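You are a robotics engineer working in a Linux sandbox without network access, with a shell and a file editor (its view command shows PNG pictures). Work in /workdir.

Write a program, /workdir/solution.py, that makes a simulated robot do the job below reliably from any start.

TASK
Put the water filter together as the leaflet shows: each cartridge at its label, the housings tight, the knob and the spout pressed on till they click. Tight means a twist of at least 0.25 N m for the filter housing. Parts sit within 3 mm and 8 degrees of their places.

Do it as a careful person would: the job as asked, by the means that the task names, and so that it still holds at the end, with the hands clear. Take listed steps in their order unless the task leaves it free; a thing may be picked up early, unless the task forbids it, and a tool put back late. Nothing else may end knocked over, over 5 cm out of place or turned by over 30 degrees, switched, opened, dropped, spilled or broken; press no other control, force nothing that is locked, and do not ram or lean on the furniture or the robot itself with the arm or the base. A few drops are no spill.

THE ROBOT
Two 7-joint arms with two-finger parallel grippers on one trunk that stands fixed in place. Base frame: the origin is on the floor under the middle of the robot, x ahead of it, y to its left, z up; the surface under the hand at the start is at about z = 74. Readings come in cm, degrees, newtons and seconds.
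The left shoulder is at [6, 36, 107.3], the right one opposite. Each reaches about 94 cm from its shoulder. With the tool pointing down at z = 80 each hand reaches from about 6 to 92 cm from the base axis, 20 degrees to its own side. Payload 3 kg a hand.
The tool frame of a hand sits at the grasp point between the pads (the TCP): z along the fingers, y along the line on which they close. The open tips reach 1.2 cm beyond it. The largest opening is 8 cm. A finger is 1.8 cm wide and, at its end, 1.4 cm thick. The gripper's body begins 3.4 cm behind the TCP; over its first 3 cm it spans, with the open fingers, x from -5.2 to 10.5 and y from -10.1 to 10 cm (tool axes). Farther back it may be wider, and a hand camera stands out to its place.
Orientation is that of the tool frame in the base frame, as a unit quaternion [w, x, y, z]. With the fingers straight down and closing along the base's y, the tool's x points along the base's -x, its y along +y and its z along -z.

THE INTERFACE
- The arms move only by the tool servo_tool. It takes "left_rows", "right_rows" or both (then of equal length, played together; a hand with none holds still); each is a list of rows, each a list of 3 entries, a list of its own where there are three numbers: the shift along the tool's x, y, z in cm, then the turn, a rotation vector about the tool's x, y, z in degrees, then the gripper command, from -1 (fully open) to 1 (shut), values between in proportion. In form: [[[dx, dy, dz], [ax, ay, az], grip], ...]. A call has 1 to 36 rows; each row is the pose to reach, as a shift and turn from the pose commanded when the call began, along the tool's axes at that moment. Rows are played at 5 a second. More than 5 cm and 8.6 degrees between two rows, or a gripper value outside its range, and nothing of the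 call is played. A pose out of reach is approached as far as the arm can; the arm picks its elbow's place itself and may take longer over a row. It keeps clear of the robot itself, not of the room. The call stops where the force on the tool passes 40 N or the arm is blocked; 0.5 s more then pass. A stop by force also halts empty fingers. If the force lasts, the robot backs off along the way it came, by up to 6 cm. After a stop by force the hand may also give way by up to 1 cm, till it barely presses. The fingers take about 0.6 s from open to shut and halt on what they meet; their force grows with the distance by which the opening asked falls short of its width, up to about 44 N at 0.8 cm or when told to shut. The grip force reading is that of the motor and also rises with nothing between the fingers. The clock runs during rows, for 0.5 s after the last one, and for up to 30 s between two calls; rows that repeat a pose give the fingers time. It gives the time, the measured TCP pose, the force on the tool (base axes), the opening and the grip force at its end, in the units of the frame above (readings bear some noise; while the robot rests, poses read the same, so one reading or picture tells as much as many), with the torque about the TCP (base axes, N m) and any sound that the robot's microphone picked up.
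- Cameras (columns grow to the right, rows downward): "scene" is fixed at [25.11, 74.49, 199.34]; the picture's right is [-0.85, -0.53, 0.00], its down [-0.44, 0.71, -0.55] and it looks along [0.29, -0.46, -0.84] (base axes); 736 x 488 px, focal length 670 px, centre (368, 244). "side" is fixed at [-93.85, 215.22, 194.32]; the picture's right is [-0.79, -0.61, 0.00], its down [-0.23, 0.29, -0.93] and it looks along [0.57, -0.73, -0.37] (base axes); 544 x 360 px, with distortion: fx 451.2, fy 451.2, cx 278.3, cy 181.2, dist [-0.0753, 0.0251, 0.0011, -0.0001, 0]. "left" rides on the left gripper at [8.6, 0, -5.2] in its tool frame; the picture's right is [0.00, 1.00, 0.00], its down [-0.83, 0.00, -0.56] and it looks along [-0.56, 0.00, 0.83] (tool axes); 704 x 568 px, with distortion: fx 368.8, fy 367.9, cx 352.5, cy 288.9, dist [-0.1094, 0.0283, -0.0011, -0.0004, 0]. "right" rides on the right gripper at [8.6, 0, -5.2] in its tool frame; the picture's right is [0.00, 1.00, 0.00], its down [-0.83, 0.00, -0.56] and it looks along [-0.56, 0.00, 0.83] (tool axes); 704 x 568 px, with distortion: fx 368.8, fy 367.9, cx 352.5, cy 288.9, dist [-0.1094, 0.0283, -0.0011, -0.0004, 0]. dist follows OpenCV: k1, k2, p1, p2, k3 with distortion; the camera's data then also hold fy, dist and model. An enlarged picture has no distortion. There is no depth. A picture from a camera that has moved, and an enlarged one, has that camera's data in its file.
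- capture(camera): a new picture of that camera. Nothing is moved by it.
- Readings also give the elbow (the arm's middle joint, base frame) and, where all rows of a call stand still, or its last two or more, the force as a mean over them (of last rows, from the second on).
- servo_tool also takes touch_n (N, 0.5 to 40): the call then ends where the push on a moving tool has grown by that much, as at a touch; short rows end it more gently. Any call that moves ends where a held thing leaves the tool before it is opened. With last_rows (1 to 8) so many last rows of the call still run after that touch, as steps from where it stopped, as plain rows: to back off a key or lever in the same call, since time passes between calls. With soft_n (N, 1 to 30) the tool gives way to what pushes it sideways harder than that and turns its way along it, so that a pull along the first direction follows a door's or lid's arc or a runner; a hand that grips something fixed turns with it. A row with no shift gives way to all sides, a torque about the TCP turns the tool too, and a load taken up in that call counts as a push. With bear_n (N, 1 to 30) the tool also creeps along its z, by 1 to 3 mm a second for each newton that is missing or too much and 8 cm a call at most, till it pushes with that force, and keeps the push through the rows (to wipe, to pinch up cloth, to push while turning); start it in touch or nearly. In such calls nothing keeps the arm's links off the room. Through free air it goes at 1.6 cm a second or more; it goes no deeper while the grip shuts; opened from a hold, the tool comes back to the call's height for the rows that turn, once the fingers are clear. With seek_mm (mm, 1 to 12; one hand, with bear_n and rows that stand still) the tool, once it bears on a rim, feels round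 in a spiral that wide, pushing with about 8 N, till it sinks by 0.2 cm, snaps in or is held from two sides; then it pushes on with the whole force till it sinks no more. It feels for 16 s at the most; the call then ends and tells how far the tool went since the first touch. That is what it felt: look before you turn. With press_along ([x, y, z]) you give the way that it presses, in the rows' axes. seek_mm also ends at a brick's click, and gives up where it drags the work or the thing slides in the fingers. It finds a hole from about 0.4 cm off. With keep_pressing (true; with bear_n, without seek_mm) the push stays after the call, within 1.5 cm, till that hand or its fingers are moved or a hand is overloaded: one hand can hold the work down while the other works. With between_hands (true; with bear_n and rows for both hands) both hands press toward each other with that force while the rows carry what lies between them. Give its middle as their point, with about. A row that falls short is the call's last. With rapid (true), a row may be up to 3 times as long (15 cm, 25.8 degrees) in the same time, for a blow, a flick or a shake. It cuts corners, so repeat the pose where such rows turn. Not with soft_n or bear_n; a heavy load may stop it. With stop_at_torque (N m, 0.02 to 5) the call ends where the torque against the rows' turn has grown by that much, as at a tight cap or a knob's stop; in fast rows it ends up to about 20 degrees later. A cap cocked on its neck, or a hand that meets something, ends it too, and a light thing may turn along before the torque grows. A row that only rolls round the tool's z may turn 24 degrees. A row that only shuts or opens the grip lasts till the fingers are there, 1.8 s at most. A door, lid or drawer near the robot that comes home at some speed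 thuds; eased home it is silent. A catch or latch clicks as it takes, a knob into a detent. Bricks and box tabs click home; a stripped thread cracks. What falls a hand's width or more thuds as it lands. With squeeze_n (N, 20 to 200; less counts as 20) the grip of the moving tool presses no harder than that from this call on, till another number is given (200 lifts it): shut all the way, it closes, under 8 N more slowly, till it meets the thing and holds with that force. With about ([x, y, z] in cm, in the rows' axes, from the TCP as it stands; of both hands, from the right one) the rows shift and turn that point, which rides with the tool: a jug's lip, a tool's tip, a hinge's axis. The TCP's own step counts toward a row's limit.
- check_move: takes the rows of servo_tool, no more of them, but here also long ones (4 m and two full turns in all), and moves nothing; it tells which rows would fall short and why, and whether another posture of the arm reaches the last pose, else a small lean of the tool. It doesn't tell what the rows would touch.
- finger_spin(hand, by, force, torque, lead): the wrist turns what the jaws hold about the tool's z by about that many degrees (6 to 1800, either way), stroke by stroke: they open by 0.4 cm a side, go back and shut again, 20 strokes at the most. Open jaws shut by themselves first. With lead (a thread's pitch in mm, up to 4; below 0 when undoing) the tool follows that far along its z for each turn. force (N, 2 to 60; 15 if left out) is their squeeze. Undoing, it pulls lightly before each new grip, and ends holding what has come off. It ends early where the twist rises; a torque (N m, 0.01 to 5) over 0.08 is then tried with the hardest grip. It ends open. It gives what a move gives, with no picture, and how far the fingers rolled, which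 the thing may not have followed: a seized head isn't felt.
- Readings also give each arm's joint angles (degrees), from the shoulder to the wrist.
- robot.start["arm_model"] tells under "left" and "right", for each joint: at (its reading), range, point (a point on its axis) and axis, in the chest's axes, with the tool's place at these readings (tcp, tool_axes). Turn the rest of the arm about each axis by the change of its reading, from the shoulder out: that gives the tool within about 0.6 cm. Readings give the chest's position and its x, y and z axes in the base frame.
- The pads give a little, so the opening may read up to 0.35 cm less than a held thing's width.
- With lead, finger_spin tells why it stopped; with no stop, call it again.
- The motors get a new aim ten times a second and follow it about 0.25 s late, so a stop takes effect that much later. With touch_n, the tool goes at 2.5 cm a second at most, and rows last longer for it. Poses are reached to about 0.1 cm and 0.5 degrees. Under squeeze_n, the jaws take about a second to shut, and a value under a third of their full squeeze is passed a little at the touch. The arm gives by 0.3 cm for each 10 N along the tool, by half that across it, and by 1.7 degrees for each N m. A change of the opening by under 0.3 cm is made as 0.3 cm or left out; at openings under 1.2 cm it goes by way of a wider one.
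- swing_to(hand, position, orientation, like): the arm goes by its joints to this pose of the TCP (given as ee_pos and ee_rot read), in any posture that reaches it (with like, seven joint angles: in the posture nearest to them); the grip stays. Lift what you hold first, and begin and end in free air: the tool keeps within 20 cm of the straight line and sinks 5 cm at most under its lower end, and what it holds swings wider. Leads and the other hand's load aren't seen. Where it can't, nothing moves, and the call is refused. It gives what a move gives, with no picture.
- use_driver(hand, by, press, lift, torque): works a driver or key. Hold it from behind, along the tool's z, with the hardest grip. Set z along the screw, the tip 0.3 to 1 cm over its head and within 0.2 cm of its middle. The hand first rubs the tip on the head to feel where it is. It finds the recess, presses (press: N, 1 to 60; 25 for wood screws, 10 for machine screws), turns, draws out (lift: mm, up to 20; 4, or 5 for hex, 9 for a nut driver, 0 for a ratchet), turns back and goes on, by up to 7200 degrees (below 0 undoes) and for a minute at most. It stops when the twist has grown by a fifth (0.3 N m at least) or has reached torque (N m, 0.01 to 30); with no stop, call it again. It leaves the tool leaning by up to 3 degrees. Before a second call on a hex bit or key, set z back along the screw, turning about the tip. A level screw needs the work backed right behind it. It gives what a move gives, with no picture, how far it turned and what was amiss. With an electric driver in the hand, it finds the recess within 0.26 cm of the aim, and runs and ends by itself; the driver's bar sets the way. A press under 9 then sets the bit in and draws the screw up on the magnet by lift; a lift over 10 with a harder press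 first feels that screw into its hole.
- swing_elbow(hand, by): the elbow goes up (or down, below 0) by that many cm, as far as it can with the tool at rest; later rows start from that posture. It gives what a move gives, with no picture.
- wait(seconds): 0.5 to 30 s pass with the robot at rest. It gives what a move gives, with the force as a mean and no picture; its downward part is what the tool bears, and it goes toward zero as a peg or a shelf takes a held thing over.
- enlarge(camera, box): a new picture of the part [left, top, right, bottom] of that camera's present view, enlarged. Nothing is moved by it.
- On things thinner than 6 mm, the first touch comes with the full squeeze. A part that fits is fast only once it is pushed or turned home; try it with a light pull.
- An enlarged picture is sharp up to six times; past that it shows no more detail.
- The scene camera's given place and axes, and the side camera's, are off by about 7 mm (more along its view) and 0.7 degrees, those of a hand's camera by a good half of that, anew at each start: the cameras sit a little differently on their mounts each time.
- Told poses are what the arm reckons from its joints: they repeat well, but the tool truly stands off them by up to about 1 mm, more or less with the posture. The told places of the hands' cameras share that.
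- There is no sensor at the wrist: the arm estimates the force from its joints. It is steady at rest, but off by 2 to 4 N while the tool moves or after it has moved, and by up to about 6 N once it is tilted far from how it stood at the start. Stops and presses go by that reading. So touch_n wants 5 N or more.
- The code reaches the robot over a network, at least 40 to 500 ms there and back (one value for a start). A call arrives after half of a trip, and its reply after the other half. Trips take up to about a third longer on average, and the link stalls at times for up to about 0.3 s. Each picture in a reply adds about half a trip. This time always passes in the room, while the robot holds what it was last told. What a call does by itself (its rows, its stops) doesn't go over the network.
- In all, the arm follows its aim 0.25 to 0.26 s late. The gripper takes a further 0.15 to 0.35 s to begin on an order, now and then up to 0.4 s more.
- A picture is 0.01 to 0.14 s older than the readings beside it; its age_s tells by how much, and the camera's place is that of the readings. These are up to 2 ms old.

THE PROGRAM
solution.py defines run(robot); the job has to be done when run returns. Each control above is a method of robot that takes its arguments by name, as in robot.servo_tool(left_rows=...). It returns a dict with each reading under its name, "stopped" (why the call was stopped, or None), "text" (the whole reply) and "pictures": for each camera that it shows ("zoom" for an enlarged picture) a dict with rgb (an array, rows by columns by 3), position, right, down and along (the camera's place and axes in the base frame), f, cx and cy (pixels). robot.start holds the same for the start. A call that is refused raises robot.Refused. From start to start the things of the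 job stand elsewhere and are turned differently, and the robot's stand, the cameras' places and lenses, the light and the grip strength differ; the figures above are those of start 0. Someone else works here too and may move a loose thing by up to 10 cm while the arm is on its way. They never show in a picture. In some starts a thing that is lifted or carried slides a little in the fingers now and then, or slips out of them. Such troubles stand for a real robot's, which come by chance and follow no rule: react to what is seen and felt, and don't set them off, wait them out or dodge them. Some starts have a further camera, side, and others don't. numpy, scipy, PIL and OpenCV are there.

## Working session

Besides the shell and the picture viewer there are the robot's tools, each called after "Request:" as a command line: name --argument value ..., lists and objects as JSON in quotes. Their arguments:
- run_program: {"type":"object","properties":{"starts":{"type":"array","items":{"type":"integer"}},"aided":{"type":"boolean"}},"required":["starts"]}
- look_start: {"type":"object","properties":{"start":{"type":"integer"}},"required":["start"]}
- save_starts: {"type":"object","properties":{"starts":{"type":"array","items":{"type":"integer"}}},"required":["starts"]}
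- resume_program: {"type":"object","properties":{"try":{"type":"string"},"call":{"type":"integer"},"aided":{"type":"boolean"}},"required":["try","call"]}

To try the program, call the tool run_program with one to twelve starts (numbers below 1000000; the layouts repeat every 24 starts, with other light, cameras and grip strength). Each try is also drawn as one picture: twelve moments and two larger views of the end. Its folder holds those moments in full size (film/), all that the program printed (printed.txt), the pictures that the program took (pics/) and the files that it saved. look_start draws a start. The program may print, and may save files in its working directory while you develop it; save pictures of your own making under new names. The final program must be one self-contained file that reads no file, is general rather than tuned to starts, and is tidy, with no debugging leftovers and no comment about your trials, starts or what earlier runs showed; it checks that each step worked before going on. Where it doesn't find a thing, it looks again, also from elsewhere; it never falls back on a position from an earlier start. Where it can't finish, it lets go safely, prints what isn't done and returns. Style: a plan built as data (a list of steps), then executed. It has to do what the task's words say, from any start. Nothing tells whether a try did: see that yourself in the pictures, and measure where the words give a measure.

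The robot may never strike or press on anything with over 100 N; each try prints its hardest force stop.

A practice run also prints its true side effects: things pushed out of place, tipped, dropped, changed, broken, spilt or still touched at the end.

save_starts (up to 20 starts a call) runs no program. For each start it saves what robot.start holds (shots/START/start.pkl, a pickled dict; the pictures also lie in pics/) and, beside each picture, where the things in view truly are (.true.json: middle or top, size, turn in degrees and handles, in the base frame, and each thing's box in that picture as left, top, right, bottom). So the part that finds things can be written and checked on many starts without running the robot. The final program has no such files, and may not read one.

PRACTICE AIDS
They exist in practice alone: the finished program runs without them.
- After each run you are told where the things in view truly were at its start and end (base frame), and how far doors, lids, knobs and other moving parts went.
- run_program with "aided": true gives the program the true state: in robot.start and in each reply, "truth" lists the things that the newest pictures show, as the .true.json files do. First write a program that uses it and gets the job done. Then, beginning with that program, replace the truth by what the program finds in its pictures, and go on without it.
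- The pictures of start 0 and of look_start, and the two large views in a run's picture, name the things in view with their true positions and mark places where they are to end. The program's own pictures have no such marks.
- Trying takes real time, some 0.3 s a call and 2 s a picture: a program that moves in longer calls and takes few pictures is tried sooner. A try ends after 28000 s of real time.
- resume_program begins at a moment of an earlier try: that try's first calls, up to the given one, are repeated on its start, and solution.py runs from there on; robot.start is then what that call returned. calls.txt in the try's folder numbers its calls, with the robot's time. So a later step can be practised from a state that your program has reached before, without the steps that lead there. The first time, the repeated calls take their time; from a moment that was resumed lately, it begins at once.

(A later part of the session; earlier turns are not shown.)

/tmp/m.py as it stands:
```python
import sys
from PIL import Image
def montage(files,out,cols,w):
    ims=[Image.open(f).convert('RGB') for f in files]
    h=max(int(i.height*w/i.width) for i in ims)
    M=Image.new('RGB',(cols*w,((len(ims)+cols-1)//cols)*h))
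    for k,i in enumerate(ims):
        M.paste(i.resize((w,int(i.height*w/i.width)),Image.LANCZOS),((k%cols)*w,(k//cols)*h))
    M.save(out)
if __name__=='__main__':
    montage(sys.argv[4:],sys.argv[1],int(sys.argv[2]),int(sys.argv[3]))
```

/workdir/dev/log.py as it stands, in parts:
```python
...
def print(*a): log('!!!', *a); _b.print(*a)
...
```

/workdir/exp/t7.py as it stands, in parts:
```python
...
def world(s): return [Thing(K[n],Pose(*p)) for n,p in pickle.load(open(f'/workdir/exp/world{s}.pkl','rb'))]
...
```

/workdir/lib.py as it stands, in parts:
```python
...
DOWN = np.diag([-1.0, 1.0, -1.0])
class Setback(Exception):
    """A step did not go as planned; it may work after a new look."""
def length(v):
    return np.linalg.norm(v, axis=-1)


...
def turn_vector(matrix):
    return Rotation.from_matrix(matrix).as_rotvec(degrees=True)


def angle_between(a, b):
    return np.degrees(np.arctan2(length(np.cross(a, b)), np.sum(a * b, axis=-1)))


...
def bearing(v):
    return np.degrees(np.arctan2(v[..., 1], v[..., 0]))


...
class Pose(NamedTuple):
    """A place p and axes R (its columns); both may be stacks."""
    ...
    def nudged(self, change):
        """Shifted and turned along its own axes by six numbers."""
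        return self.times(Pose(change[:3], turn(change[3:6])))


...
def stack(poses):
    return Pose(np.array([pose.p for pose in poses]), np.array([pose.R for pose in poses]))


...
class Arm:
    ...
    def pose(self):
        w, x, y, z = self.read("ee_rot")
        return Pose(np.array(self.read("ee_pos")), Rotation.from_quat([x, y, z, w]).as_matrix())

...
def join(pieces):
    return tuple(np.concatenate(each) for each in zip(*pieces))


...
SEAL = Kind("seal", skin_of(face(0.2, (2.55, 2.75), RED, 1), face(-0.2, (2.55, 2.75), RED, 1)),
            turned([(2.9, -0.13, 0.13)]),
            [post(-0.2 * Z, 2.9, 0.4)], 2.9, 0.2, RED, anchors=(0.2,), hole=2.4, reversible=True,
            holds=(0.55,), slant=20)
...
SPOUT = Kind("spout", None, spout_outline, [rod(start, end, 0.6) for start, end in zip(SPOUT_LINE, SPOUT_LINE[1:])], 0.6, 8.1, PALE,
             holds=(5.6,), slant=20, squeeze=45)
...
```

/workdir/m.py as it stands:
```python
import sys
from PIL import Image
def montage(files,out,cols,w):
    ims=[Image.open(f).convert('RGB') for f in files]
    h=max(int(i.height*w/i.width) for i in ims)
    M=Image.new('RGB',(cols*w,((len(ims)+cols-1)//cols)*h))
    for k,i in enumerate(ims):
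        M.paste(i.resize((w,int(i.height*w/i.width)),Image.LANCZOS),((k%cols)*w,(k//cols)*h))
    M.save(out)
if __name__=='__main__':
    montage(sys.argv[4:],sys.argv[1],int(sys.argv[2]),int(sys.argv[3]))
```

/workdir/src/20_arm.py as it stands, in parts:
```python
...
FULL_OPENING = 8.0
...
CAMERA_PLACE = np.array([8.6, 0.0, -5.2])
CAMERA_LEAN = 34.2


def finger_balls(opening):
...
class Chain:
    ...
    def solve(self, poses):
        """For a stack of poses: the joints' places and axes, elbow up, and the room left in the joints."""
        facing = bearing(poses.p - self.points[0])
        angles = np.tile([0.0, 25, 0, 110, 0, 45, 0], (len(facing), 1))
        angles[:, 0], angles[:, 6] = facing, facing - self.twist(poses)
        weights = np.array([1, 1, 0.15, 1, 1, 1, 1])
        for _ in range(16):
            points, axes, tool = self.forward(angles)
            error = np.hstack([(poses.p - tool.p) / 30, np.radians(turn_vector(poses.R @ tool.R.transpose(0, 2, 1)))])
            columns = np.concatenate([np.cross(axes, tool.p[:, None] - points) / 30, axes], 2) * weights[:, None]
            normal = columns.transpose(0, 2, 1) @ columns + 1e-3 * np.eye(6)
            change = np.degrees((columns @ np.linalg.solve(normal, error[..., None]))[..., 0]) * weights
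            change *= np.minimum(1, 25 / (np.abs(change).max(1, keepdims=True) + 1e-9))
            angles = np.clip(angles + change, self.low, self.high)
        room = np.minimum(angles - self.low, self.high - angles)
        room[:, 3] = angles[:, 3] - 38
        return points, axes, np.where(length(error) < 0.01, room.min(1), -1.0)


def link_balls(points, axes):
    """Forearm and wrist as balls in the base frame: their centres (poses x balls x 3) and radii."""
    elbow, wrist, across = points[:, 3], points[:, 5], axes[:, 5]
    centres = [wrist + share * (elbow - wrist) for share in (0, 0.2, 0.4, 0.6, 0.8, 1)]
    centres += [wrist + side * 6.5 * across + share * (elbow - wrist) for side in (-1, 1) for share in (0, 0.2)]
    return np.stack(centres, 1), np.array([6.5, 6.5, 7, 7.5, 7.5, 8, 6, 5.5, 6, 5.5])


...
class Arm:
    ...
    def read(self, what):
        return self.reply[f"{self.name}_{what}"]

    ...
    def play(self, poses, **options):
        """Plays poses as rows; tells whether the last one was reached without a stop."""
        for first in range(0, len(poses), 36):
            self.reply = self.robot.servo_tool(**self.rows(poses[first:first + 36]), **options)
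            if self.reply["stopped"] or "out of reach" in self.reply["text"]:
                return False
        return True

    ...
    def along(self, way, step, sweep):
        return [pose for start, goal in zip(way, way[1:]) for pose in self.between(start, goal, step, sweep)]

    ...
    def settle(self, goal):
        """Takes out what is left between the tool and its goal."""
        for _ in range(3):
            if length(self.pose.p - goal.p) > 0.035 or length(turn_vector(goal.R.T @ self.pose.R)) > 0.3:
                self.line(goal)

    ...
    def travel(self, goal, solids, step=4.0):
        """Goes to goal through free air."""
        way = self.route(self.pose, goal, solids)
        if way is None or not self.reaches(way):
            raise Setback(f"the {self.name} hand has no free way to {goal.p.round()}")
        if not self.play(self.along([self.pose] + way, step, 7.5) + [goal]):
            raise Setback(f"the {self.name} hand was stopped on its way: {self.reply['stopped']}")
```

View /workdir/start0/pics/000_scene.png

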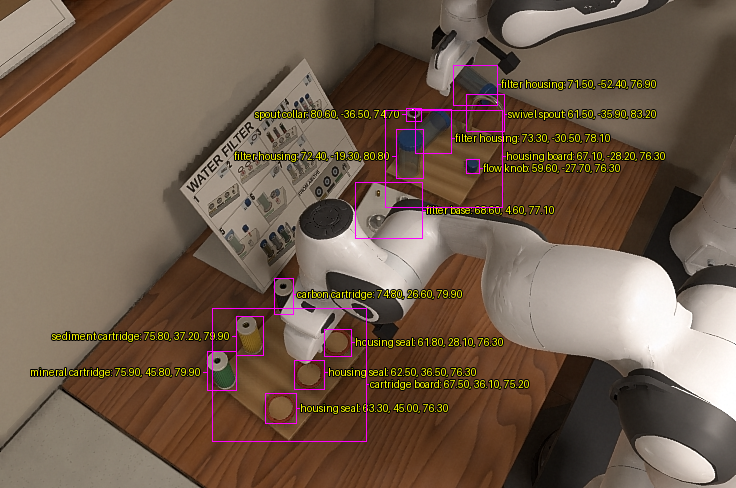

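```bash
cd /workdir; ls runs/014_start27 | head -30; ls runs/014_start27/film; sed -n 1,200p runs/014_start27/log.txt | cut -c1-220 | head -150
```

```text
calls.txt
d0081_track.jpg
d0084_track.jpg
d0087_confirm_seal.jpg
d0101_see_held_seal.jpg
d0146_track.jpg
d0149_track.jpg
d0152_confirm_seal.jpg
d0175_see_held_seal.jpg
d0175_track_base_base.jpg
d0185_check_seat_seal.jpg
d0185_track_base_base.jpg
d0188_check_seat_seal.jpg
d0188_track_base_base.jpg
d0191_track.jpg
d0194_track.jpg
d0197_confirm_seal.jpg
d0214_see_held_seal.jpg
d0214_track_base_base.jpg
d0224_check_seat_seal.jpg
d0224_track_base_base.jpg
d0227_check_seat_seal.jpg
d0227_track_base_base.jpg
film
film.png
log.txt
meta.pkl
pics
printed.txt
solution.py
00_0s.png
01_23s.png
02_41s.png
03_65s.png
04_102s.png
05_135s.png
06_162s.png
07_217s.png
08_271s.png
09_337s.png
10_403s.png
11_478s.png
    0 c0    ===== seal round neck 3 real 0 cpu 1
   65 c58     fit calibrate base [43, 46, 49] share 0.99 moved [0.01 0.15 0.02] [-0.    0.    0.26] at [65.73 -0.04 77.52] TRUE d [-0.03  0.04 -0.42] tilt 0 yaw -90.0 yaw -89.9
   65 c58   mount right [-0.24  0.24 -0.19 -0.03 -0.02 -0.03]
   88 c78     fit calibrate base [63, 66, 69] share 0.99 moved [ 0.06  0.07 -0.03] [ 0.   -0.   -0.15] at [65.79  0.04 77.47] TRUE d [-0.09 -0.04 -0.37] tilt 0 yaw -90.0 yaw -90.1
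   88 c78   mount left [ 0.51 -0.14  0.21  0.37 -0.06 -0.48]
   88 c78     fit track_base base [5, 8, 11] share 0.99 moved [-0.1   0.01 -0.  ] [ 0.  -0.   0.1] at [65.7   0.05 77.5 ] TRUE d [ 0.   -0.05 -0.4 ] tilt 0 yaw -90.0 yaw -90.0
   88 c78     fit judged_spout spout [5, 8, 11] share 0.60 moved [-0.02 -0.13 -0.2 ] [ 0.71 -0.32 -0.95] at [ 65.06 -40.46  83.1 ] TRUE d [ 0.14 -0.1   0.12] tilt 1 yaw -90.0 yaw -90.9
   88 c78   parts (13 s cpu, total 24)
   88 c78        housing [ 73.94 -23.72  78.05] tilt 90 TRUE d [-0.04 -0.08 -0.15] tilt 90 yaw -168.0
   88 c78        housing [ 81.89 -38.65  77.5 ] tilt 99 TRUE d [ 0.11 -0.15 -0.1 ] tilt 97 yaw -61.0
   88 c78        housing [ 74.   -50.88  76.85] tilt 90 TRUE d [-0.    0.08  0.05] tilt 89 yaw 14.0
   88 c78        sediment cartridge [80.11 33.4  78.75] tilt 0 TRUE d [ 0.09 -0.1  -0.05] tilt 0 yaw 113.0
   88 c78        carbon cartridge [66.8  26.14 79.95] tilt 0 TRUE d [ 0.1  -0.14 -0.05] tilt 0 yaw -1.0
   88 c78        mineral cartridge [69.49 40.22 79.95] tilt 0 TRUE d [ 0.01 -0.12 -0.05] tilt 0 yaw 70.0
   88 c78        knob [ 63.05 -22.84  76.3 ] tilt 0 TRUE d [ 0.05 -0.06  0.  ] tilt 0 yaw -117.0
   88 c78        spout [ 65.06 -40.46  83.1 ] tilt 1 TRUE d [-3.46 -0.04  0.1 ] tilt 1 yaw -90.0
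   88 c78        collar [54.19 -6.51 74.7 ] tilt 0 TRUE d [0.01 0.01 0.  ] tilt 0 yaw 49.0
   88 c78        seal [60.04 31.93 76.3 ] tilt 0 TRUE d [-0.04 -0.13  0.  ] tilt 0 yaw -96.0
   88 c78        seal [59.08 23.49 76.3 ] tilt 0 TRUE d [ 0.02 -0.09  0.  ] tilt 0 yaw -96.0
   88 c78        seal [60.96 40.39 76.3 ] tilt 0 TRUE d [ 0.04 -0.09  0.  ] tilt 0 yaw -96.0
   88 c78     move FINAL left seal [60.04 31.93 76.3 ] cost 1.5 pick[tw 0 lean 0] put[tw 22 lean 0] [65.7  -4.95 78.8 ] 1.0s
  110 c84     track seal [60.05 31.87 76.3 ] tilt 0 TRUE d [-0.05 -0.07  0.  ] tilt 0 yaw -96.0 0.2s
  110 c84     move FINAL left seal [60.05 31.87 76.3 ] cost 1.5 pick[tw 0 lean 0] put[tw 22 lean 0] [65.7  -4.95 78.8 ] 0.2s
  114 c87     fit confirm seal [87] share 0.81 moved [ 0.02  0.   -0.  ] [ 0.  0. -0.] at [60.07 31.88 76.3 ] TRUE d [-0.07 -0.08  0.  ] tilt 0 yaw -96.0 
  117 c88        servo l {'touch_n': 9} [60.1  31.95 78.36] F [-0.4, 0.7, 1.6] w 6.71 gf 0.0 
  119 c89        servo l {'touch_n': 7} [60.06 31.81 76.86] F [0.6, -0.1, 2.6] w 6.71 gf 0.0 
  127 c97        wait l {'seconds': 0.5} [60.15 31.86 76.83] F [0.7, -0.2, 0.9] w 5.73 gf 2.1 
  135 c100       servo l {} [65.68 -4.92 82.7 ] F [0.2, -0.2, 2.2] w 5.69 gf 0.0  heard: thud
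  135 c101    fit see_held seal [101] share 0.02 moved [-0.    0.   -0.02] [-0.   -0.26 -0.  ] at [65.61 -4.95 82.19] TRUE d [-4.01 24.65 -6.29] tilt 39 yaw -107.0 
  135 c101  !!! seal round neck 3: the seal is not seen in the fingers
  179 c141    fit track_base base [106, 109, 112] share 0.99 moved [ 0.06 -0.14 -0.  ] [ 0.   -0.   -0.02] at [65.7   0.07 77.5 ] TRUE d [ 0.   -0.07 -0.4 ] tilt 0 yaw -90.0 yaw -89.9
  179 c141    fit judged_spout spout [106, 109, 112] share 0.60 moved [-0.02 -0.13 -0.12] [ 0.53 -0.78 -0.9 ] at [ 65.06 -40.46  83.18] TRUE d [ 0.14 -0.1   0.07] tilt 1 yaw -90.0 yaw -90.9
  179 c141  parts (9 s cpu, total 43)
  179 c141       housing [ 81.94 -38.67  77.44] tilt 99 TRUE d [ 0.06 -0.13 -0.04] tilt 97 yaw -61.0
  179 c141       housing [ 73.96 -23.71  78.05] tilt 90 TRUE d [-0.06 -0.09 -0.15] tilt 90 yaw -168.0
  179 c141       housing [ 74.02 -50.88  76.85] tilt 90 TRUE d [-0.02  0.08  0.05] tilt 89 yaw 14.0
  179 c141       sediment cartridge [80.09 33.39 78.75] tilt 0 TRUE d [ 0.11 -0.09 -0.05] tilt 0 yaw 113.0
  179 c141       carbon cartridge [66.79 26.13 79.95] tilt 0 TRUE d [ 0.11 -0.13 -0.05] tilt 0 yaw -1.0
  179 c141       mineral cartridge [69.48 40.22 79.95] tilt 0 TRUE d [ 0.02 -0.12 -0.05] tilt 0 yaw 70.0
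  179 c141       knob [ 63.07 -22.83  76.3 ] tilt 0 TRUE d [ 0.03 -0.07  0.  ] tilt 0 yaw -117.0
  179 c141       spout [ 65.06 -40.46  83.18] tilt 1 TRUE d [-3.46 -0.04  0.02] tilt 1 yaw -90.0
  179 c141       collar [54.2  -6.49 74.7 ] tilt 0 TRUE d [-0.   -0.01  0.  ] tilt 0 yaw 49.0
  179 c141       seal [60.95 40.38 76.3 ] tilt 0 TRUE d [ 0.05 -0.08  0.  ] tilt 0 yaw -96.0
  179 c141       seal [59.07 23.48 76.3 ] tilt 0 TRUE d [ 0.03 -0.08  0.  ] tilt 0 yaw -96.0
  179 c141       seal [61.58 19.78 75.83] tilt 39 TRUE d [ 0.02 -0.08  0.07] tilt 39 yaw -107.0
  179 c141    move FINAL left seal [60.95 40.38 76.3 ] cost 1.7 pick[tw 37 lean 0] put[tw 22 lean 0] [65.71 -4.93 78.8 ] 0.6s
  202 c149    track seal [60.96 40.33 76.3 ] tilt 0 TRUE d [ 0.04 -0.03  0.  ] tilt 0 yaw -96.0 0.2s
  202 c149    move FINAL left seal [60.96 40.33 76.3 ] cost 1.7 pick[tw 37 lean 0] put[tw 22 lean 0] [65.71 -4.93 78.8 ] 0.3s
  206 c152    fit confirm seal [152] share 0.81 moved [ 0.03 -0.01 -0.  ] [-0.  0.  0.] at [60.99 40.33 76.3 ] TRUE d [ 0.01 -0.03  0.  ] tilt 0 yaw -96.0 
  209 c153       servo l {'touch_n': 9} [60.94 40.27 78.32] F [0.5, -0.1, 1.6] w 6.71 gf 0.1 
  210 c154       servo l {'touch_n': 7} [61.02 40.29 76.83] F [0.9, 2.2, 2.0] w 6.71 gf 0.0 
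  218 c162       wait l {'seconds': 0.5} [61.   40.33 76.86] F [0.0, 0.7, 0.9] w 5.77 gf 3.3 
  225 c168       wait l {'seconds': 0.5} [61.   40.34 76.86] F [0.0, 0.7, 0.8] w 5.77 gf 3.1 
  228 c171       wait l {'seconds': 0.5} [61.   40.33 76.86] F [0.0, 0.7, 0.8] w 5.81 gf 0.8 
  236 c175    fit see_held seal [175] share 0.74 moved [ 0.01 -0.02  0.  ] [0.   0.17 0.  ] at [65.81 -4.89 81.88] TRUE d [-0.11 -0.11  0.02] tilt 0 yaw -111.0 
  236 c175    fit track_base base [175] share 0.92 moved [ 0.15 -0.05  0.  ] [ 0.    0.   -0.24] at [65.85  0.02 77.5 ] TRUE d [-0.15 -0.02 -0.4 ] tilt 0 yaw -90.0 yaw -90.1
  253 c188    fit track_base base [185, 188] share 0.96 moved [-0.03  0.02 -0.  ] [-0.   -0.    0.05] at [65.81  0.04 77.5 ] TRUE d [-0.11 -0.04 -0.4 ] tilt 0 yaw -90.0 yaw -90.1
  253 c188    fit check_seat seal [185, 188] share 0.89 moved [ 0.02 -0.02 -0.07] [0.29 0.34 0.  ] at [65.83 -4.97 77.63] TRUE d [-0.03 -0.03  0.07] tilt 0 yaw -111.0 
  253 c188  ===== seal round neck 2 real 280 cpu 46
  253 c188    move FINAL left seal [59.07 23.48 76.3 ] cost 2.6 pick[tw -22 lean 0] put[tw -30 lean 0] [65.82  3.54 78.8 ] 0.4s
  261 c194    track seal [59.13 23.41 76.3 ] tilt 0 TRUE d [-0.03 -0.01  0.  ] tilt 0 yaw -96.0 0.2s
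  261 c194    move FINAL left seal [59.13 23.41 76.3 ] cost 3.2 pick[tw -30 lean 0] put[tw -30 lean 0] [65.82  3.54 78.8 ] 0.2s
  266 c197    fit confirm seal [197] share 0.78 moved [ 0.03  0.   -0.  ] [ 0.  0. -0.] at [59.16 23.42 76.3 ] TRUE d [-0.06 -0.02  0.  ] tilt 0 yaw -96.0 
  268 c198       servo l {'touch_n': 9} [59.21 23.43 78.33] F [0.8, 0.4, 2.3] w 6.71 gf 0.1 
  270 c199       servo l {'touch_n': 7} [59.19 23.51 76.86] F [0.6, -0.3, -0.5] w 6.71 gf 0.0 
  278 c207       wait l {'seconds': 0.5} [59.13 23.38 76.88] F [-0.6, 0.1, -0.2] w 5.77 gf 3.1 
  281 c210       wait l {'seconds': 0.5} [59.17 23.41 76.89] F [0.0, 0.4, 0.5] w 5.77 gf 0.3 
  286 c214    fit see_held seal [214] share 0.67 moved [ 0.07 -0.   -0.22] [-0.    0.51  0.  ] at [65.86  3.63 82.31] TRUE d [-0.06 -0.13 -0.01] tilt 2 yaw -96.0 
  286 c214    fit track_base base [214] share 0.93 moved [-0.03 -0.03 -0.  ] [ 0.   -0.   -0.01] at [65.78  0.02 77.5 ] TRUE d [-0.08 -0.02 -0.4 ] tilt 0 yaw -90.0 yaw -90.1
  294 c220       servo l {} [65.9   3.51 78.75] F [0.1, 0.4, 1.4] w 6.4 gf 0.0 stopped in row 1 (left hand): the force on the tool passed its limit at 40 N (the readings
  302 c227    fit track_base base [224, 227] share 0.97 moved [ 0.    0.03 -0.  ] [ 0.   -0.    0.06] at [65.78  0.05 77.5 ] TRUE d [-0.08 -0.05 -0.4 ] tilt 0 yaw -90.0 yaw -90.0
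  302 c227    fit check_seat seal [224, 227] share 0.88 moved [ 0.1  -0.04 -0.02] [1.1  0.29 0.  ] at [65.89  3.51 77.68] TRUE d [-0.09 -0.11  0.02] tilt 0 yaw -96.0 
  302 c227  ===== seal round neck 1 real 338 cpu 48
  302 c227  !!! seal round neck 1: no seal can be taken
  348 c267    fit track_base base [232, 235, 238] share 0.99 moved [ 0.02 -0.14 -0.  ] [-0.   -0.   -0.22] at [65.71  0.08 77.5 ] TRUE d [-0.01 -0.08 -0.4 ] tilt 0 yaw -90.0 yaw -90.0
  348 c267    fit judged_spout spout [232, 235, 238] share 0.61 moved [-0.02 -0.13 -0.13] [ 0.59 -0.67 -0.93] at [ 65.06 -40.45  83.17] TRUE d [ 0.14 -0.11  0.07] tilt 1 yaw -90.0 yaw -90.9
  348 c267  parts (9 s cpu, total 65)
  348 c267       housing [ 81.94 -38.67  77.45] tilt 99 TRUE d [ 0.06 -0.13 -0.05] tilt 97 yaw -61.0
  348 c267       housing [ 73.96 -23.7   78.05] tilt 90 TRUE d [-0.06 -0.1  -0.15] tilt 90 yaw -168.0
  348 c267       housing [ 74.03 -50.88  76.85] tilt 90 TRUE d [-0.03  0.08  0.05] tilt 89 yaw 14.0
  348 c267       sediment cartridge [80.13 33.4  78.75] tilt 0 TRUE d [ 0.07 -0.1  -0.05] tilt 0 yaw 113.0
  348 c267       carbon cartridge [66.82 26.14 79.95] tilt 0 TRUE d [ 0.08 -0.14 -0.05] tilt 0 yaw -1.0
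  348 c267       mineral cartridge [69.5  40.22 79.95] tilt 0 TRUE d [-0.   -0.12 -0.05] tilt 0 yaw 70.0
  348 c267       knob [ 63.07 -22.84  76.3 ] tilt 0 TRUE d [ 0.03 -0.06 -0.  ] tilt 0 yaw -117.0
  348 c267       spout [ 65.06 -40.45  83.17] tilt 1 TRUE d [-3.46 -0.05  0.03] tilt 1 yaw -90.0
  348 c267       collar [54.19 -6.5  74.7 ] tilt 0 TRUE d [ 0.01 -0.    0.  ] tilt 0 yaw 49.0
  348 c267       seal [61.46 19.8  75.61] tilt 33 TRUE d [ 0.04 -0.1   0.09] tilt 33 yaw -106.0
  348 c267  !!! seal round neck 1: no seal can be taken
  405 c307    fit track_base base [272, 275, 278] share 0.99 moved [ 0.01 -0.19 -0.  ] [ 0.   -0.   -0.33] at [65.71  0.05 77.5 ] TRUE d [-0.01 -0.05 -0.4 ] tilt 0 yaw -90.0 yaw -90.0
  405 c307    fit judged_spout spout [272, 275, 278] share 0.59 moved [-0.01 -0.16 -0.22] [ 0.48 -0.58 -0.63] at [ 65.09 -40.48  83.08] TRUE d [ 0.11 -0.06  0.15] tilt 1 yaw -90.0 yaw -90.6
  405 c307  parts (9 s cpu, total 82)
  405 c307       housing [ 81.96 -38.69  77.41] tilt 99 TRUE d [ 0.04 -0.11 -0.01] tilt 97 yaw -61.0
  405 c307       housing [ 73.96 -23.71  78.05] tilt 90 TRUE d [-0.06 -0.09 -0.15] tilt 90 yaw -168.0
  405 c307       housing [ 74.03 -50.87  76.85] tilt 90 TRUE d [-0.03  0.07  0.05] tilt 89 yaw 14.0
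  405 c307       sediment cartridge [80.12 33.39 78.75] tilt 0 TRUE d [ 0.08 -0.09 -0.05] tilt 0 yaw 113.0
  405 c307       carbon cartridge [66.81 26.13 79.95] tilt 0 TRUE d [ 0.09 -0.13 -0.05] tilt 0 yaw -1.0
  405 c307       mineral cartridge [69.49 40.21 79.95] tilt 0 TRUE d [ 0.01 -0.11 -0.05] tilt 0 yaw 70.0
  405 c307       knob [ 63.06 -22.84  76.3 ] tilt 0 TRUE d [ 0.04 -0.06  0.  ] tilt 0 yaw -117.0
  405 c307       spout [ 65.09 -40.48  83.08] tilt 1 TRUE d [-3.49 -0.02  0.12] tilt 1 yaw -90.0
  405 c307       collar [54.19 -6.5  74.7 ] tilt 0 TRUE d [ 0.01 -0.    0.  ] tilt 0 yaw 49.0
  405 c307       seal [61.47 19.8  75.61] tilt 33 TRUE d [ 0.03 -0.1   0.09] tilt 33 yaw -106.0
  405 c307  !!! seal round neck 1: no seal can be taken
  461 c347    fit track_base base [312, 315, 318] share 0.99 moved [ 0.04 -0.1  -0.  ] [ 0.    0.   -0.13] at [65.71  0.08 77.5 ] TRUE d [-0.01 -0.08 -0.4 ] tilt 0 yaw -90.0 yaw -89.9
  461 c347    fit judged_spout spout [312, 315, 318] share 0.62 moved [-0.03 -0.1  -0.14] [ 0.83 -0.36 -1.22] at [ 65.06 -40.44  83.16] TRUE d [ 0.14 -0.14  0.07] tilt 1 yaw -90.0 yaw -91.3
  461 c347  parts (10 s cpu, total 101)
  461 c347       housing [ 81.95 -38.67  77.43] tilt 99 TRUE d [ 0.05 -0.13 -0.03] tilt 97 yaw -61.0
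  461 c347       housing [ 73.96 -23.71  78.05] tilt 90 TRUE d [-0.06 -0.09 -0.15] tilt 90 yaw -168.0
  461 c347       housing [ 74.02 -50.89  76.85] tilt 90 TRUE d [-0.02  0.09  0.05] tilt 89 yaw 14.0
  461 c347       sediment cartridge [80.11 33.39 78.75] tilt 0 TRUE d [ 0.09 -0.09 -0.05] tilt 0 yaw 113.0
  461 c347       carbon cartridge [66.79 26.12 79.95] tilt 0 TRUE d [ 0.11 -0.12 -0.05] tilt 0 yaw -1.0
  461 c347       mineral cartridge [69.49 40.22 79.95] tilt 0 TRUE d [ 0.01 -0.12 -0.05] tilt 0 yaw 70.0
  461 c347       knob [ 63.07 -22.84  76.3 ] tilt 0 TRUE d [ 0.03 -0.06 -0.  ] tilt 0 yaw -117.0
  461 c347       spout [ 65.06 -40.44  83.16] tilt 1 TRUE d [-3.46 -0.06  0.04] tilt 1 yaw -90.0
  461 c347       collar [54.2  -6.49 74.7 ] tilt 0 TRUE d [-0.   -0.01  0.  ] tilt 0 yaw 49.0
  461 c347       seal [61.44 19.8  75.65] tilt 33 TRUE d [ 0.06 -0.1   0.05] tilt 33 yaw -106.0
  461 c347  !!! seal round neck 1: no seal can be taken
  461 c347  !!! Not done: seal round neck 1; cartridge at label 1; cartridge at label 2; cartridge at label 3; housing tight on neck 1; housing tight on neck 2; housing tight on neck 3; knob clicked on its stem; collar o
  478 c349  END real 556 cpu 102
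```

```bash
cd /workdir/exp; export OMP_NUM_THREADS=1 OPENBLAS_NUM_THREADS=1; cat t7.py | head -30; (python3 t10.py 24 25 > /tmp/a.txt & python3 t10.py 28 35 33 > /tmp/b.txt; wait); grep -E "^[0-9]|NONE" /tmp/a.txt /tmp/b.txt; ls ../shots
```

```text
from data import *
K={k.name:k for k in [HOUSING,KNOB,COLLAR,SEAL,BASE,ROOM,LEAFLET,SEAL_BOARD,SPOUT_BOARD,SPOUT]+CARTRIDGES}
NAMES={'housing':'filter housing','knob':'flow knob','collar':'spout collar','seal':'housing seal'}
def world(s): return [Thing(K[n],Pose(*p)) for n,p in pickle.load(open(f'/workdir/exp/world{s}.pkl','rb'))]
def crop(v,th,R,n=400):
    c=th.pose.p; q=v.project(c); r=R*v.focal/length(c-v.pose.p); k=r/(n/2); A=np.array([[k,0,q[0]-r],[0,k,q[1]-r]])
    im=cv2.warpAffine(pic(v.meta)['rgb'],A,(n,n),flags=cv2.WARP_INVERSE_MAP|cv2.INTER_CUBIC); im=np.clip(im*(170/np.percentile(im,98)),0,255).astype('u1')
    for p in (v.project(th.pose.place(th.shape.outline(th.pose.local(v.pose.p))[0]))-q+r)/k: cv2.circle(im,(int(p[0]*16),int(p[1]*16)),18,(255,0,255),-1,cv2.LINE_AA,4)
    return im
if __name__=='__main__':
  ims=[]
  for s,names in ((25,('housing','knob','collar')),(32,('housing','sediment cartridge','seal')),(26,('carbon cartridge',))):
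    V,T,b=scene(s,('close',)); W=world(s); done=set()
    for th in W[5:]:
        if th.shape.name not in names or (th.shape is SEAL and 1 in done): continue
        if th.shape is SEAL: done.add(1)
        vs=[v for v in V if length(np.array(v.meta['target'])-th.pose.p)<2]
        if not vs: continue
        th.pose,q=refit(th.shape,th.pose,vs,[x for o in W if o is not th for x in o.solids()])
        t=min(T,key=lambda t:length(th.pose.p-t['centre'])); print(s,th.shape.name,th.pose.p-t['centre'],th.tilt.round(1),t['tilt'],q)
        ims+=[crop(v,th,1.35*np.hypot(th.shape.radius,th.shape.half)) for v in vs]
  sheet(ims[:20],'../v/a.png',5,400)
/tmp/a.txt:24 [68.65  4.57 77.58]
/tmp/a.txt:  housing  0.1s NONE [array([ 72., -53.,  77.])]
/tmp/a.txt:25 [74.12 -0.97 77.66]
/tmp/a.txt:                 NONE [array([48., 16., 74.]), array([ 48., -16.,  74.]), array([48.,  0., 74.])]
/tmp/a.txt:  seal     0.4s NONE [array([ 48., -16.,  74.]), array([48.,  0., 74.])]
/tmp/a.txt:  seal     0.2s NONE [array([48.,  0., 74.])]
/tmp/a.txt:  housing  0.2s NONE [array([ 92., -36.,  77.])]
/tmp/b.txt:28 [66.59 -1.24 77.54]
/tmp/b.txt:  carbon c 0.8s NONE [array([83., 22., 76.])]
/tmp/b.txt:35 [69.13 -0.86 77.54]
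/tmp/b.txt:  housing  0.2s NONE [array([ 91., -33.,  77.])]
/tmp/b.txt:33 [72.22 -5.9  77.51]
/tmp/b.txt:                 NONE [array([ 48., -16.,  74.]), array([48., 16., 74.]), array([48.,  0., 74.])]
/tmp/b.txt:  seal     0.4s NONE [array([48., 16., 74.]), array([48.,  0., 74.])]
/tmp/b.txt:  seal     0.3s NONE [array([48.,  0., 74.])]
0
1
10
11
2
3
4
5
6
7
8
9
```

```bash
cd /workdir; ls shots/0/pics; python3 m.py v/a.png 2 736 shots/0/pics/*scene.png shots/1/pics/*scene.png shots/4/pics/*scene.png shots/11/pics/*scene.png; cd exp; python3 - <<'E'
from t7 import *
for s in range(24,36):
    W=world(s); f={w.shape.name:w.pose for w in W[:5]}
    print(s,'base',f['base'].p[:2].round(),bearing(f['base'].R[:,0]).round(),'room',f['room'].p[:2].round(),'leaflet',f['leaflet'].p[:2].round(),'sb',f['seal board'].p[:2].round(),'pb',f['spout board'].p[:2].round())
    print('    ',' '.join('%s(%d,%d,%.0f t%d b%d)'%(w.shape.name[:3],*w.pose.p,w.tilt,bearing(w.pose.R[:,2])) for w in W[5:] if w.shape not in(SEAL,SPOUT)))
E
```

```text
000_left.json
000_left.png
000_left.true.json
000_right.json
000_right.png
000_right.true.json
000_scene.json
000_scene.png
000_scene.true.json
000_side.json
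000_side.png
000_side.true.json
24 base [69.  5.] -84.0 room [105. -56.] leaflet [82.  5.] sb [68. 36.] pb [ 67. -28.]
     hou(73,-30,78 t90 b-96) hou(72,-19,81 t0 b126) hou(71,-52,77 t90 b159) sed(75,36,80 t0 b-55) car(74,26,80 t0 b-119) min(75,45,80 t0 b-123) kno(59,-27,76 t0 b150) col(80,-36,75 t0 b159)
25 base [74. -1.] -86.0 room [110. -61.] leaflet [92.  1.] sb [78. 30.] pb [ 76. -34.]
     hou(74,-25,78 t89 b-84) hou(92,-35,77 t89 b59) hou(77,-47,78 t83 b52) sed(86,27,80 t0 b112) car(86,18,80 t0 b-107) min(80,32,80 t0 b-162) kno(68,-24,76 t0 b152) col(65,-29,76 t31 b173)
26 base [ 68. -11.] -81.0 room [104. -72.] leaflet [ 83. -10.] sb [67. 20.] pb [ 68. -44.]
     hou(73,-35,81 t0 b88) hou(73,-44,81 t0 b5) hou(82,-49,77 t95 b-1) sed(80,25,79 t0 b12) car(83,18,76 t89 b-179) min(67,35,79 t0 b128) kno(55,-33,75 t0 b137) col(74,-55,76 t0 b-156)
27 base [66. -0.] -90.0 room [102. -61.] leaflet [81. -3.] sb [65. 31.] pb [ 67. -33.]
     hou(81,-38,78 t98 b-1) hou(73,-23,78 t90 b102) hou(74,-50,77 t90 b-165) sed(80,33,79 t0 b136) car(66,26,80 t0 b169) min(69,40,80 t0 b-94) kno(63,-22,76 t0 b171) col(54,-6,75 t0 b-160)
28 base [67. -1.] -86.0 room [103. -62.] leaflet [81. -2.] sb [67. 30.] pb [ 68. -32.]
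     hou(68,-23,78 t90 b-163) hou(75,-40,78 t90 b177) hou(73,-32,81 t0 b60) sed(70,25,80 t0 b-50) car(82,21,76 t89 b178) min(81,30,79 t0 b176) kno(55,-24,75 t0 b-151) col(52,-39,75 t0 b171)
29 base [ 65. -11.] -88.0 room [101. -72.] leaflet [ 81. -12.] sb [67. 23.] pb [ 67. -43.]
     hou(82,-38,77 t90 b108) hou(72,-34,81 t0 b71) hou(80,-48,77 t98 b-28) sed(82,20,79 t0 b-8) car(75,13,80 t0 b53) min(70,42,76 t89 b-85) kno(63,-28,76 t105 b-81) col(54,-35,75 t0 b-161)
30 base [68. -0.] -94.0 room [104. -61.] leaflet [81. -2.] sb [67. 32.] pb [ 68. -34.]
     hou(73,-24,81 t0 b35) hou(73,-33,81 t0 b4) hou(68,-49,77 t90 b-2) sed(70,34,80 t0 b-8) car(73,22,80 t0 b-21) min(77,48,76 t90 b82) kno(54,-24,75 t0 b157) col(56,-17,75 t0 b-146)
31 base [69. -1.] -85.0 room [105. -61.] leaflet [81. -2.] sb [67. 30.] pb [ 67. -33.]
     hou(71,-34,78 t90 b-33) hou(80,-41,78 t100 b18) hou(75,-24,78 t90 b-138) sed(82,34,79 t0 b-177) car(81,23,79 t0 b178) min(74,49,76 t89 b-91) kno(60,-23,76 t0 b175) col(55,-24,75 t0 b-174)
32 base [65.  5.] -95.0 room [101. -56.] leaflet [82.  5.] sb [67. 35.] pb [ 67. -28.]
     hou(75,-19,78 t90 b53) hou(73,-27,81 t0 b7) hou(81,-40,77 t89 b-111) sed(74,38,80 t0 b-12) car(73,28,80 t0 b-22) min(81,40,79 t0 b62) kno(64,-22,76 t0 b-178) col(52,-9,75 t0 b178)
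33 base [72. -6.] -89.0 room [108. -66.] leaflet [86. -4.] sb [71. 25.] pb [ 72. -38.]
     hou(75,-27,78 t90 b-160) hou(82,-47,78 t90 b-176) hou(87,-36,77 t90 b70) sed(78,23,80 t0 b75) car(86,22,79 t0 b-160) min(79,31,80 t0 b-154) kno(68,-29,76 t0 b160) col(61,-25,75 t27 b146)
34 base [ 63. -12.] -90.0 room [ 99. -72.] leaflet [ 82. -11.] sb [66. 21.] pb [ 67. -42.]
     hou(72,-33,81 t0 b87) hou(72,-42,81 t0 b81) hou(80,-45,78 t100 b14) sed(78,25,79 t0 b-6) car(77,14,79 t0 b-68) min(82,34,76 t89 b-162) kno(53,-31,75 t0 b-174) col(71,-60,75 t0 b144)
35 base [69. -1.] -85.0 room [105. -61.] leaflet [80. -4.] sb [67. 32.] pb [ 67. -33.]
     hou(73,-26,78 t90 b101) hou(90,-32,77 t90 b-64) hou(71,-49,78 t98 b-89) sed(83,29,76 t89 b176) car(75,22,80 t0 b-80) min(69,43,80 t0 b-98) kno(57,-34,76 t0 b150) col(53,-17,75 t0 b-100)
```

View /workdir/v/a.png

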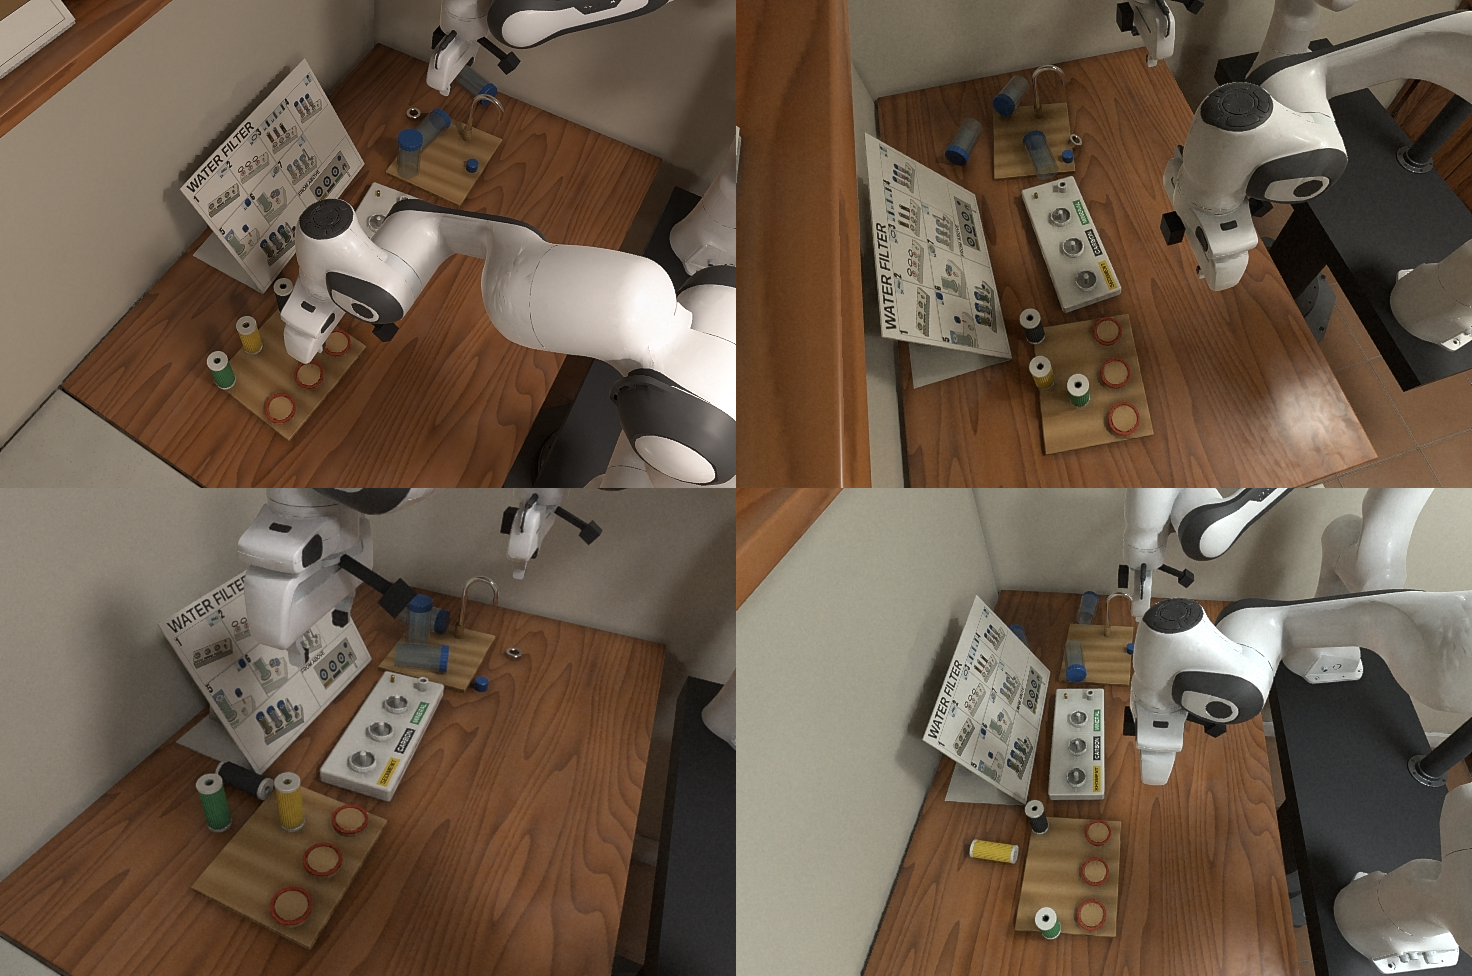

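```bash
cd /workdir; python3 - <<'E'
import re
p='src/20_arm.py'; s=open(p).read()
s=s.replace('''CAMERA_LEAN = 34.2
''','''CAMERA_LEAN = 34.2
REST_POSTURE = [0, -47, 0, 158, 0, 69, 0]
''')
s=s.replace('''        room[:, 3] = angles[:, 3] - 38
''','''        room[:, 3], room[:, 5] = angles[:, 3] - 38, angles[:, 5] + 5
''')
s=s.replace('''    centres += [wrist + side * 6.5 * across + share * (elbow - wrist) for side in (-1, 1) for share in (0, 0.2)]
    return np.stack(centres, 1), np.array([6.5, 6.5, 7, 7.5, 7.5, 8, 6, 5.5, 6, 5.5])''','''    centres += [wrist + side * 6.5 * across + share * (elbow - wrist) for side in (-1, 1) for share in (0, 0.2)]
    return np.stack(centres, 1), np.array([6.5, 6.5, 7, 7.5, 8.5, 11.5, 6, 5.5, 6, 5.5])''')
s=s.replace("> 0.035 or length(turn_vector(goal.R.T @ self.pose.R)) > 0.3:","> 0.055 or length(turn_vector(goal.R.T @ self.pose.R)) > 0.4:")
s=s.replace('''        if not self.play(self.along([self.pose] + way, step, 7.5) + [goal]):
            raise Setback(f"the {self.name} hand was stopped on its way: {self.reply['stopped']}")
''','''        poses = self.along([self.pose] + way, step, 7.5)
        while poses:
            fingers = stack([self.pose] + poses).R[:, :, 2]
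            count = np.searchsorted(np.cumsum(angle_between(fingers[:-1], fingers[1:])), 24)
            piece, poses = poses[:count], poses[count:]
            if not self.play(piece + piece[-1:]):
                raise Setback(f"the {self.name} hand was stopped on its way: {self.reply['stopped']}")
            self.raise_elbow()

    def raise_elbow(self):
        """Brings the elbow back up where a change of lean has swung it aside."""
        if length(self.read("elbow") - self.chain.solve(stack([self.pose]))[0][0, 3]) > 4:
            self.reply = self.robot.swing_elbow(hand=self.name, by=10)

    def roll_to(self, angle):
        """Turns the tool about its own z till the last joint stands at this angle."""
        change = angle - self.read("joint angles")[6]
        rolls = np.linspace(0, change, int(abs(change) / 15) + 2)
        self.play([self.pose.nudged(np.array([0, 0, 0, 0, 0, roll])) for roll in [*rolls[1:], change]])

    def park(self, solids):
        place = Pose(np.array([36.0, self.side * 38, 108]), DOWN)
        if length(self.pose.p - place.p) > 1:
            self.opening = FULL_OPENING
            self.travel(place, solids)
            if np.abs(np.subtract(self.read("joint angles"), REST_POSTURE)).max() > 40:
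                self.reply = self.robot.swing_to(hand=self.name, position=place.p.tolist(), orientation=[0, 0, 1, 0], like=REST_POSTURE)
''')
open(p,'w').write(s)
E
grep -n "j6\|q \[" runs/017_start30/printed.txt | head -20; grep -n "finge" -A3 runs/014_start30/log.txt | cut -c1-250 | head -40
```

```text
2:pick 955.8 q [ 30.  37.  28.  90. -36.  94. -22.] e [ 26. -20. 128.] chain [ 21. -17. 129.] [54.] 
3:   957.3 q [ 17.  22.  32. 112. -29.  63. -22.] e [ 22. -26. 134.] chain [ 18. -23. 135.] [75.] 
4:   958.9 q [  5.  11.  36. 131. -12.  31. -31.] e [ 18. -30. 137.] chain [ 16. -27. 137.] [63.] 
5:   960.5 q [-23.  12.  66. 141.  36.   7. -72.] e [ 18. -33. 137.] chain [ 14. -28. 138.] [48.] 
6:   961.8 q [-44.  42.  86. 145.  40. -11. -91.] e [ 27. -45. 130.] chain [ 14. -29. 138.] [60.] 
8:pick 971.5 q [-74. -79.  95.  90.  41.  97. 107.] e [  5.  -4. 112.] chain [ 21. -16. 129.] [-1.] 
9:   973.0 q [-68. -70.  94. 107.  56.  84.  99.] e [  2.  -5. 118.] chain [ 19. -23. 134.] [-1.] 
10:   974.5 q [-64. -61.  92. 121.  73.  75.  87.] e [  1.  -7. 122.] chain [ 16. -27. 137.] [-1.] 
11:   976.0 q [-64. -50.  92. 131.  92.  72.  70.] e [  3. -10. 127.] chain [ 15. -29. 138.] [37.] 
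12:   977.4 q [-68. -42.  93. 136. 104.  76.  57.] e [  5. -13. 131.] chain [ 15. -30. 138.] [64.] 
14:pick 985.7 q [ 30.  37.  28.  89. -36.  95. -23.] e [ 26. -20. 128.] chain [ 21. -17. 129.] [53.] 
15:   987.2 q [ 17.  22.  32. 112. -28.  63. -22.] e [ 22. -27. 134.] chain [ 18. -23. 135.] [75.] 
16:    up 988.6 q [ 35.  19.  12. 113. -20.  60. -27.] e [ 20. -24. 135.] chain [ 18. -23. 135.] [75.] 
17:   990.2 q [ 27.   9.  15. 130.  -3.  31. -37.] e [ 17. -28. 137.] chain [ 16. -27. 137.] [64.] 
18:    up 991.2 q [ 27.   9.  15. 130.  -3.  31. -37.] e [ 17. -28. 137.] chain [ 16. -27. 137.] [64.] 
19:   992.8 q [ 14.   6.  30. 138.  56.  13. -87.] e [ 15. -29. 138.] chain [ 14. -28. 138.] [48.] 
20:    up 993.8 q [ 14.   6.  30. 138.  55.  13. -86.] e [ 15. -29. 138.] chain [ 14. -28. 138.] [49.] 
21:   995.1 q [   6.    5.   33.  137.  101.   24. -128.] e [ 15. -30. 138.] chain [ 14. -29. 138.] [59.] 
22:    up 996.1 q [   6.    5.   33.  137.  100.   24. -127.] e [ 15. -30. 138.] chain [ 14. -29. 138.] [59.] 
24:pick 1005.8 q [-74. -79.  95.  90.  41.  97. 106.] e [  5.  -4. 113.] chain [ 21. -17. 129.] [-1.] 
126:  602 c339       finge r {'hand': 'right', 'by': 720, 'force': 25, 'torque': 0.4, 'lead': 3} [68.35 12.13 88.39] F [-2.7, -0.5, 0.2] w 7.33 gf 0.2  fingers rolled: 720.0
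127:  629 c340       finge r {'hand': 'right', 'by': 720, 'force': 25, 'torque': 0.4, 'lead': 3} [68.37 12.14 88.21] F [-2.1, 0.6, 0.7] w 7.28 gf 0.0 the twist at the wrist rose to the torque asked for fingers rolled: 166.0
128-  641 c348    fit track_base base [345, 348] share 0.96 moved [-0.25  0.11  0.  ] [-0.   0.   0.7] at [67.67  0.09 77.5 ] TRUE d [ 0.13  0.11 -0.4 ] tilt 0 yaw -93.0 yaw -92.9
129-  641 c348    fit check_seat housing [345, 348] share 0.55 moved [-0.08 -0.03 -0.12] [-1.75  3.02  0.  ] at [68.2  12.04 83.43] TRUE d [0.2  0.06 0.07] tilt 0 yaw 52.0 
130-  641 c348  ===== housing tight on neck 2 real 737 cpu 57
--
157:  824 c427       finge r {'hand': 'right', 'by': 720, 'force': 25, 'torque': 0.4, 'lead': 3} [67.9   3.6  88.37] F [-1.1, 0.4, 1.9] w 7.28 gf 0.1  fingers rolled: 720.0
158:  851 c428       finge r {'hand': 'right', 'by': 720, 'force': 25, 'torque': 0.4, 'lead': 3} [68.03  3.54 88.22] F [-1.6, 0.0, 1.5] w 7.32 gf 0.1 the twist at the wrist rose to the torque asked for fingers rolled: 188.0
159-  862 c436    fit track_base base [433, 436] share 0.97 moved [ 0.04 -0.11 -0.  ] [-0.   -0.   -1.18] at [67.71 -0.01 77.5 ] TRUE d [ 0.09  0.11 -0.4 ] tilt 0 yaw -94.0 yaw -94.1
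160-  862 c436    fit check_seat housing [433, 436] share 0.49 moved [-0.05 -0.04 -0.22] [-0.48  1.29  0.  ] at [67.91  3.45 83.33] TRUE d [0.09 0.05 0.17] tilt 0 yaw 78.0 
161-  862 c436  ===== housing tight on neck 3 real 999 cpu 78
```

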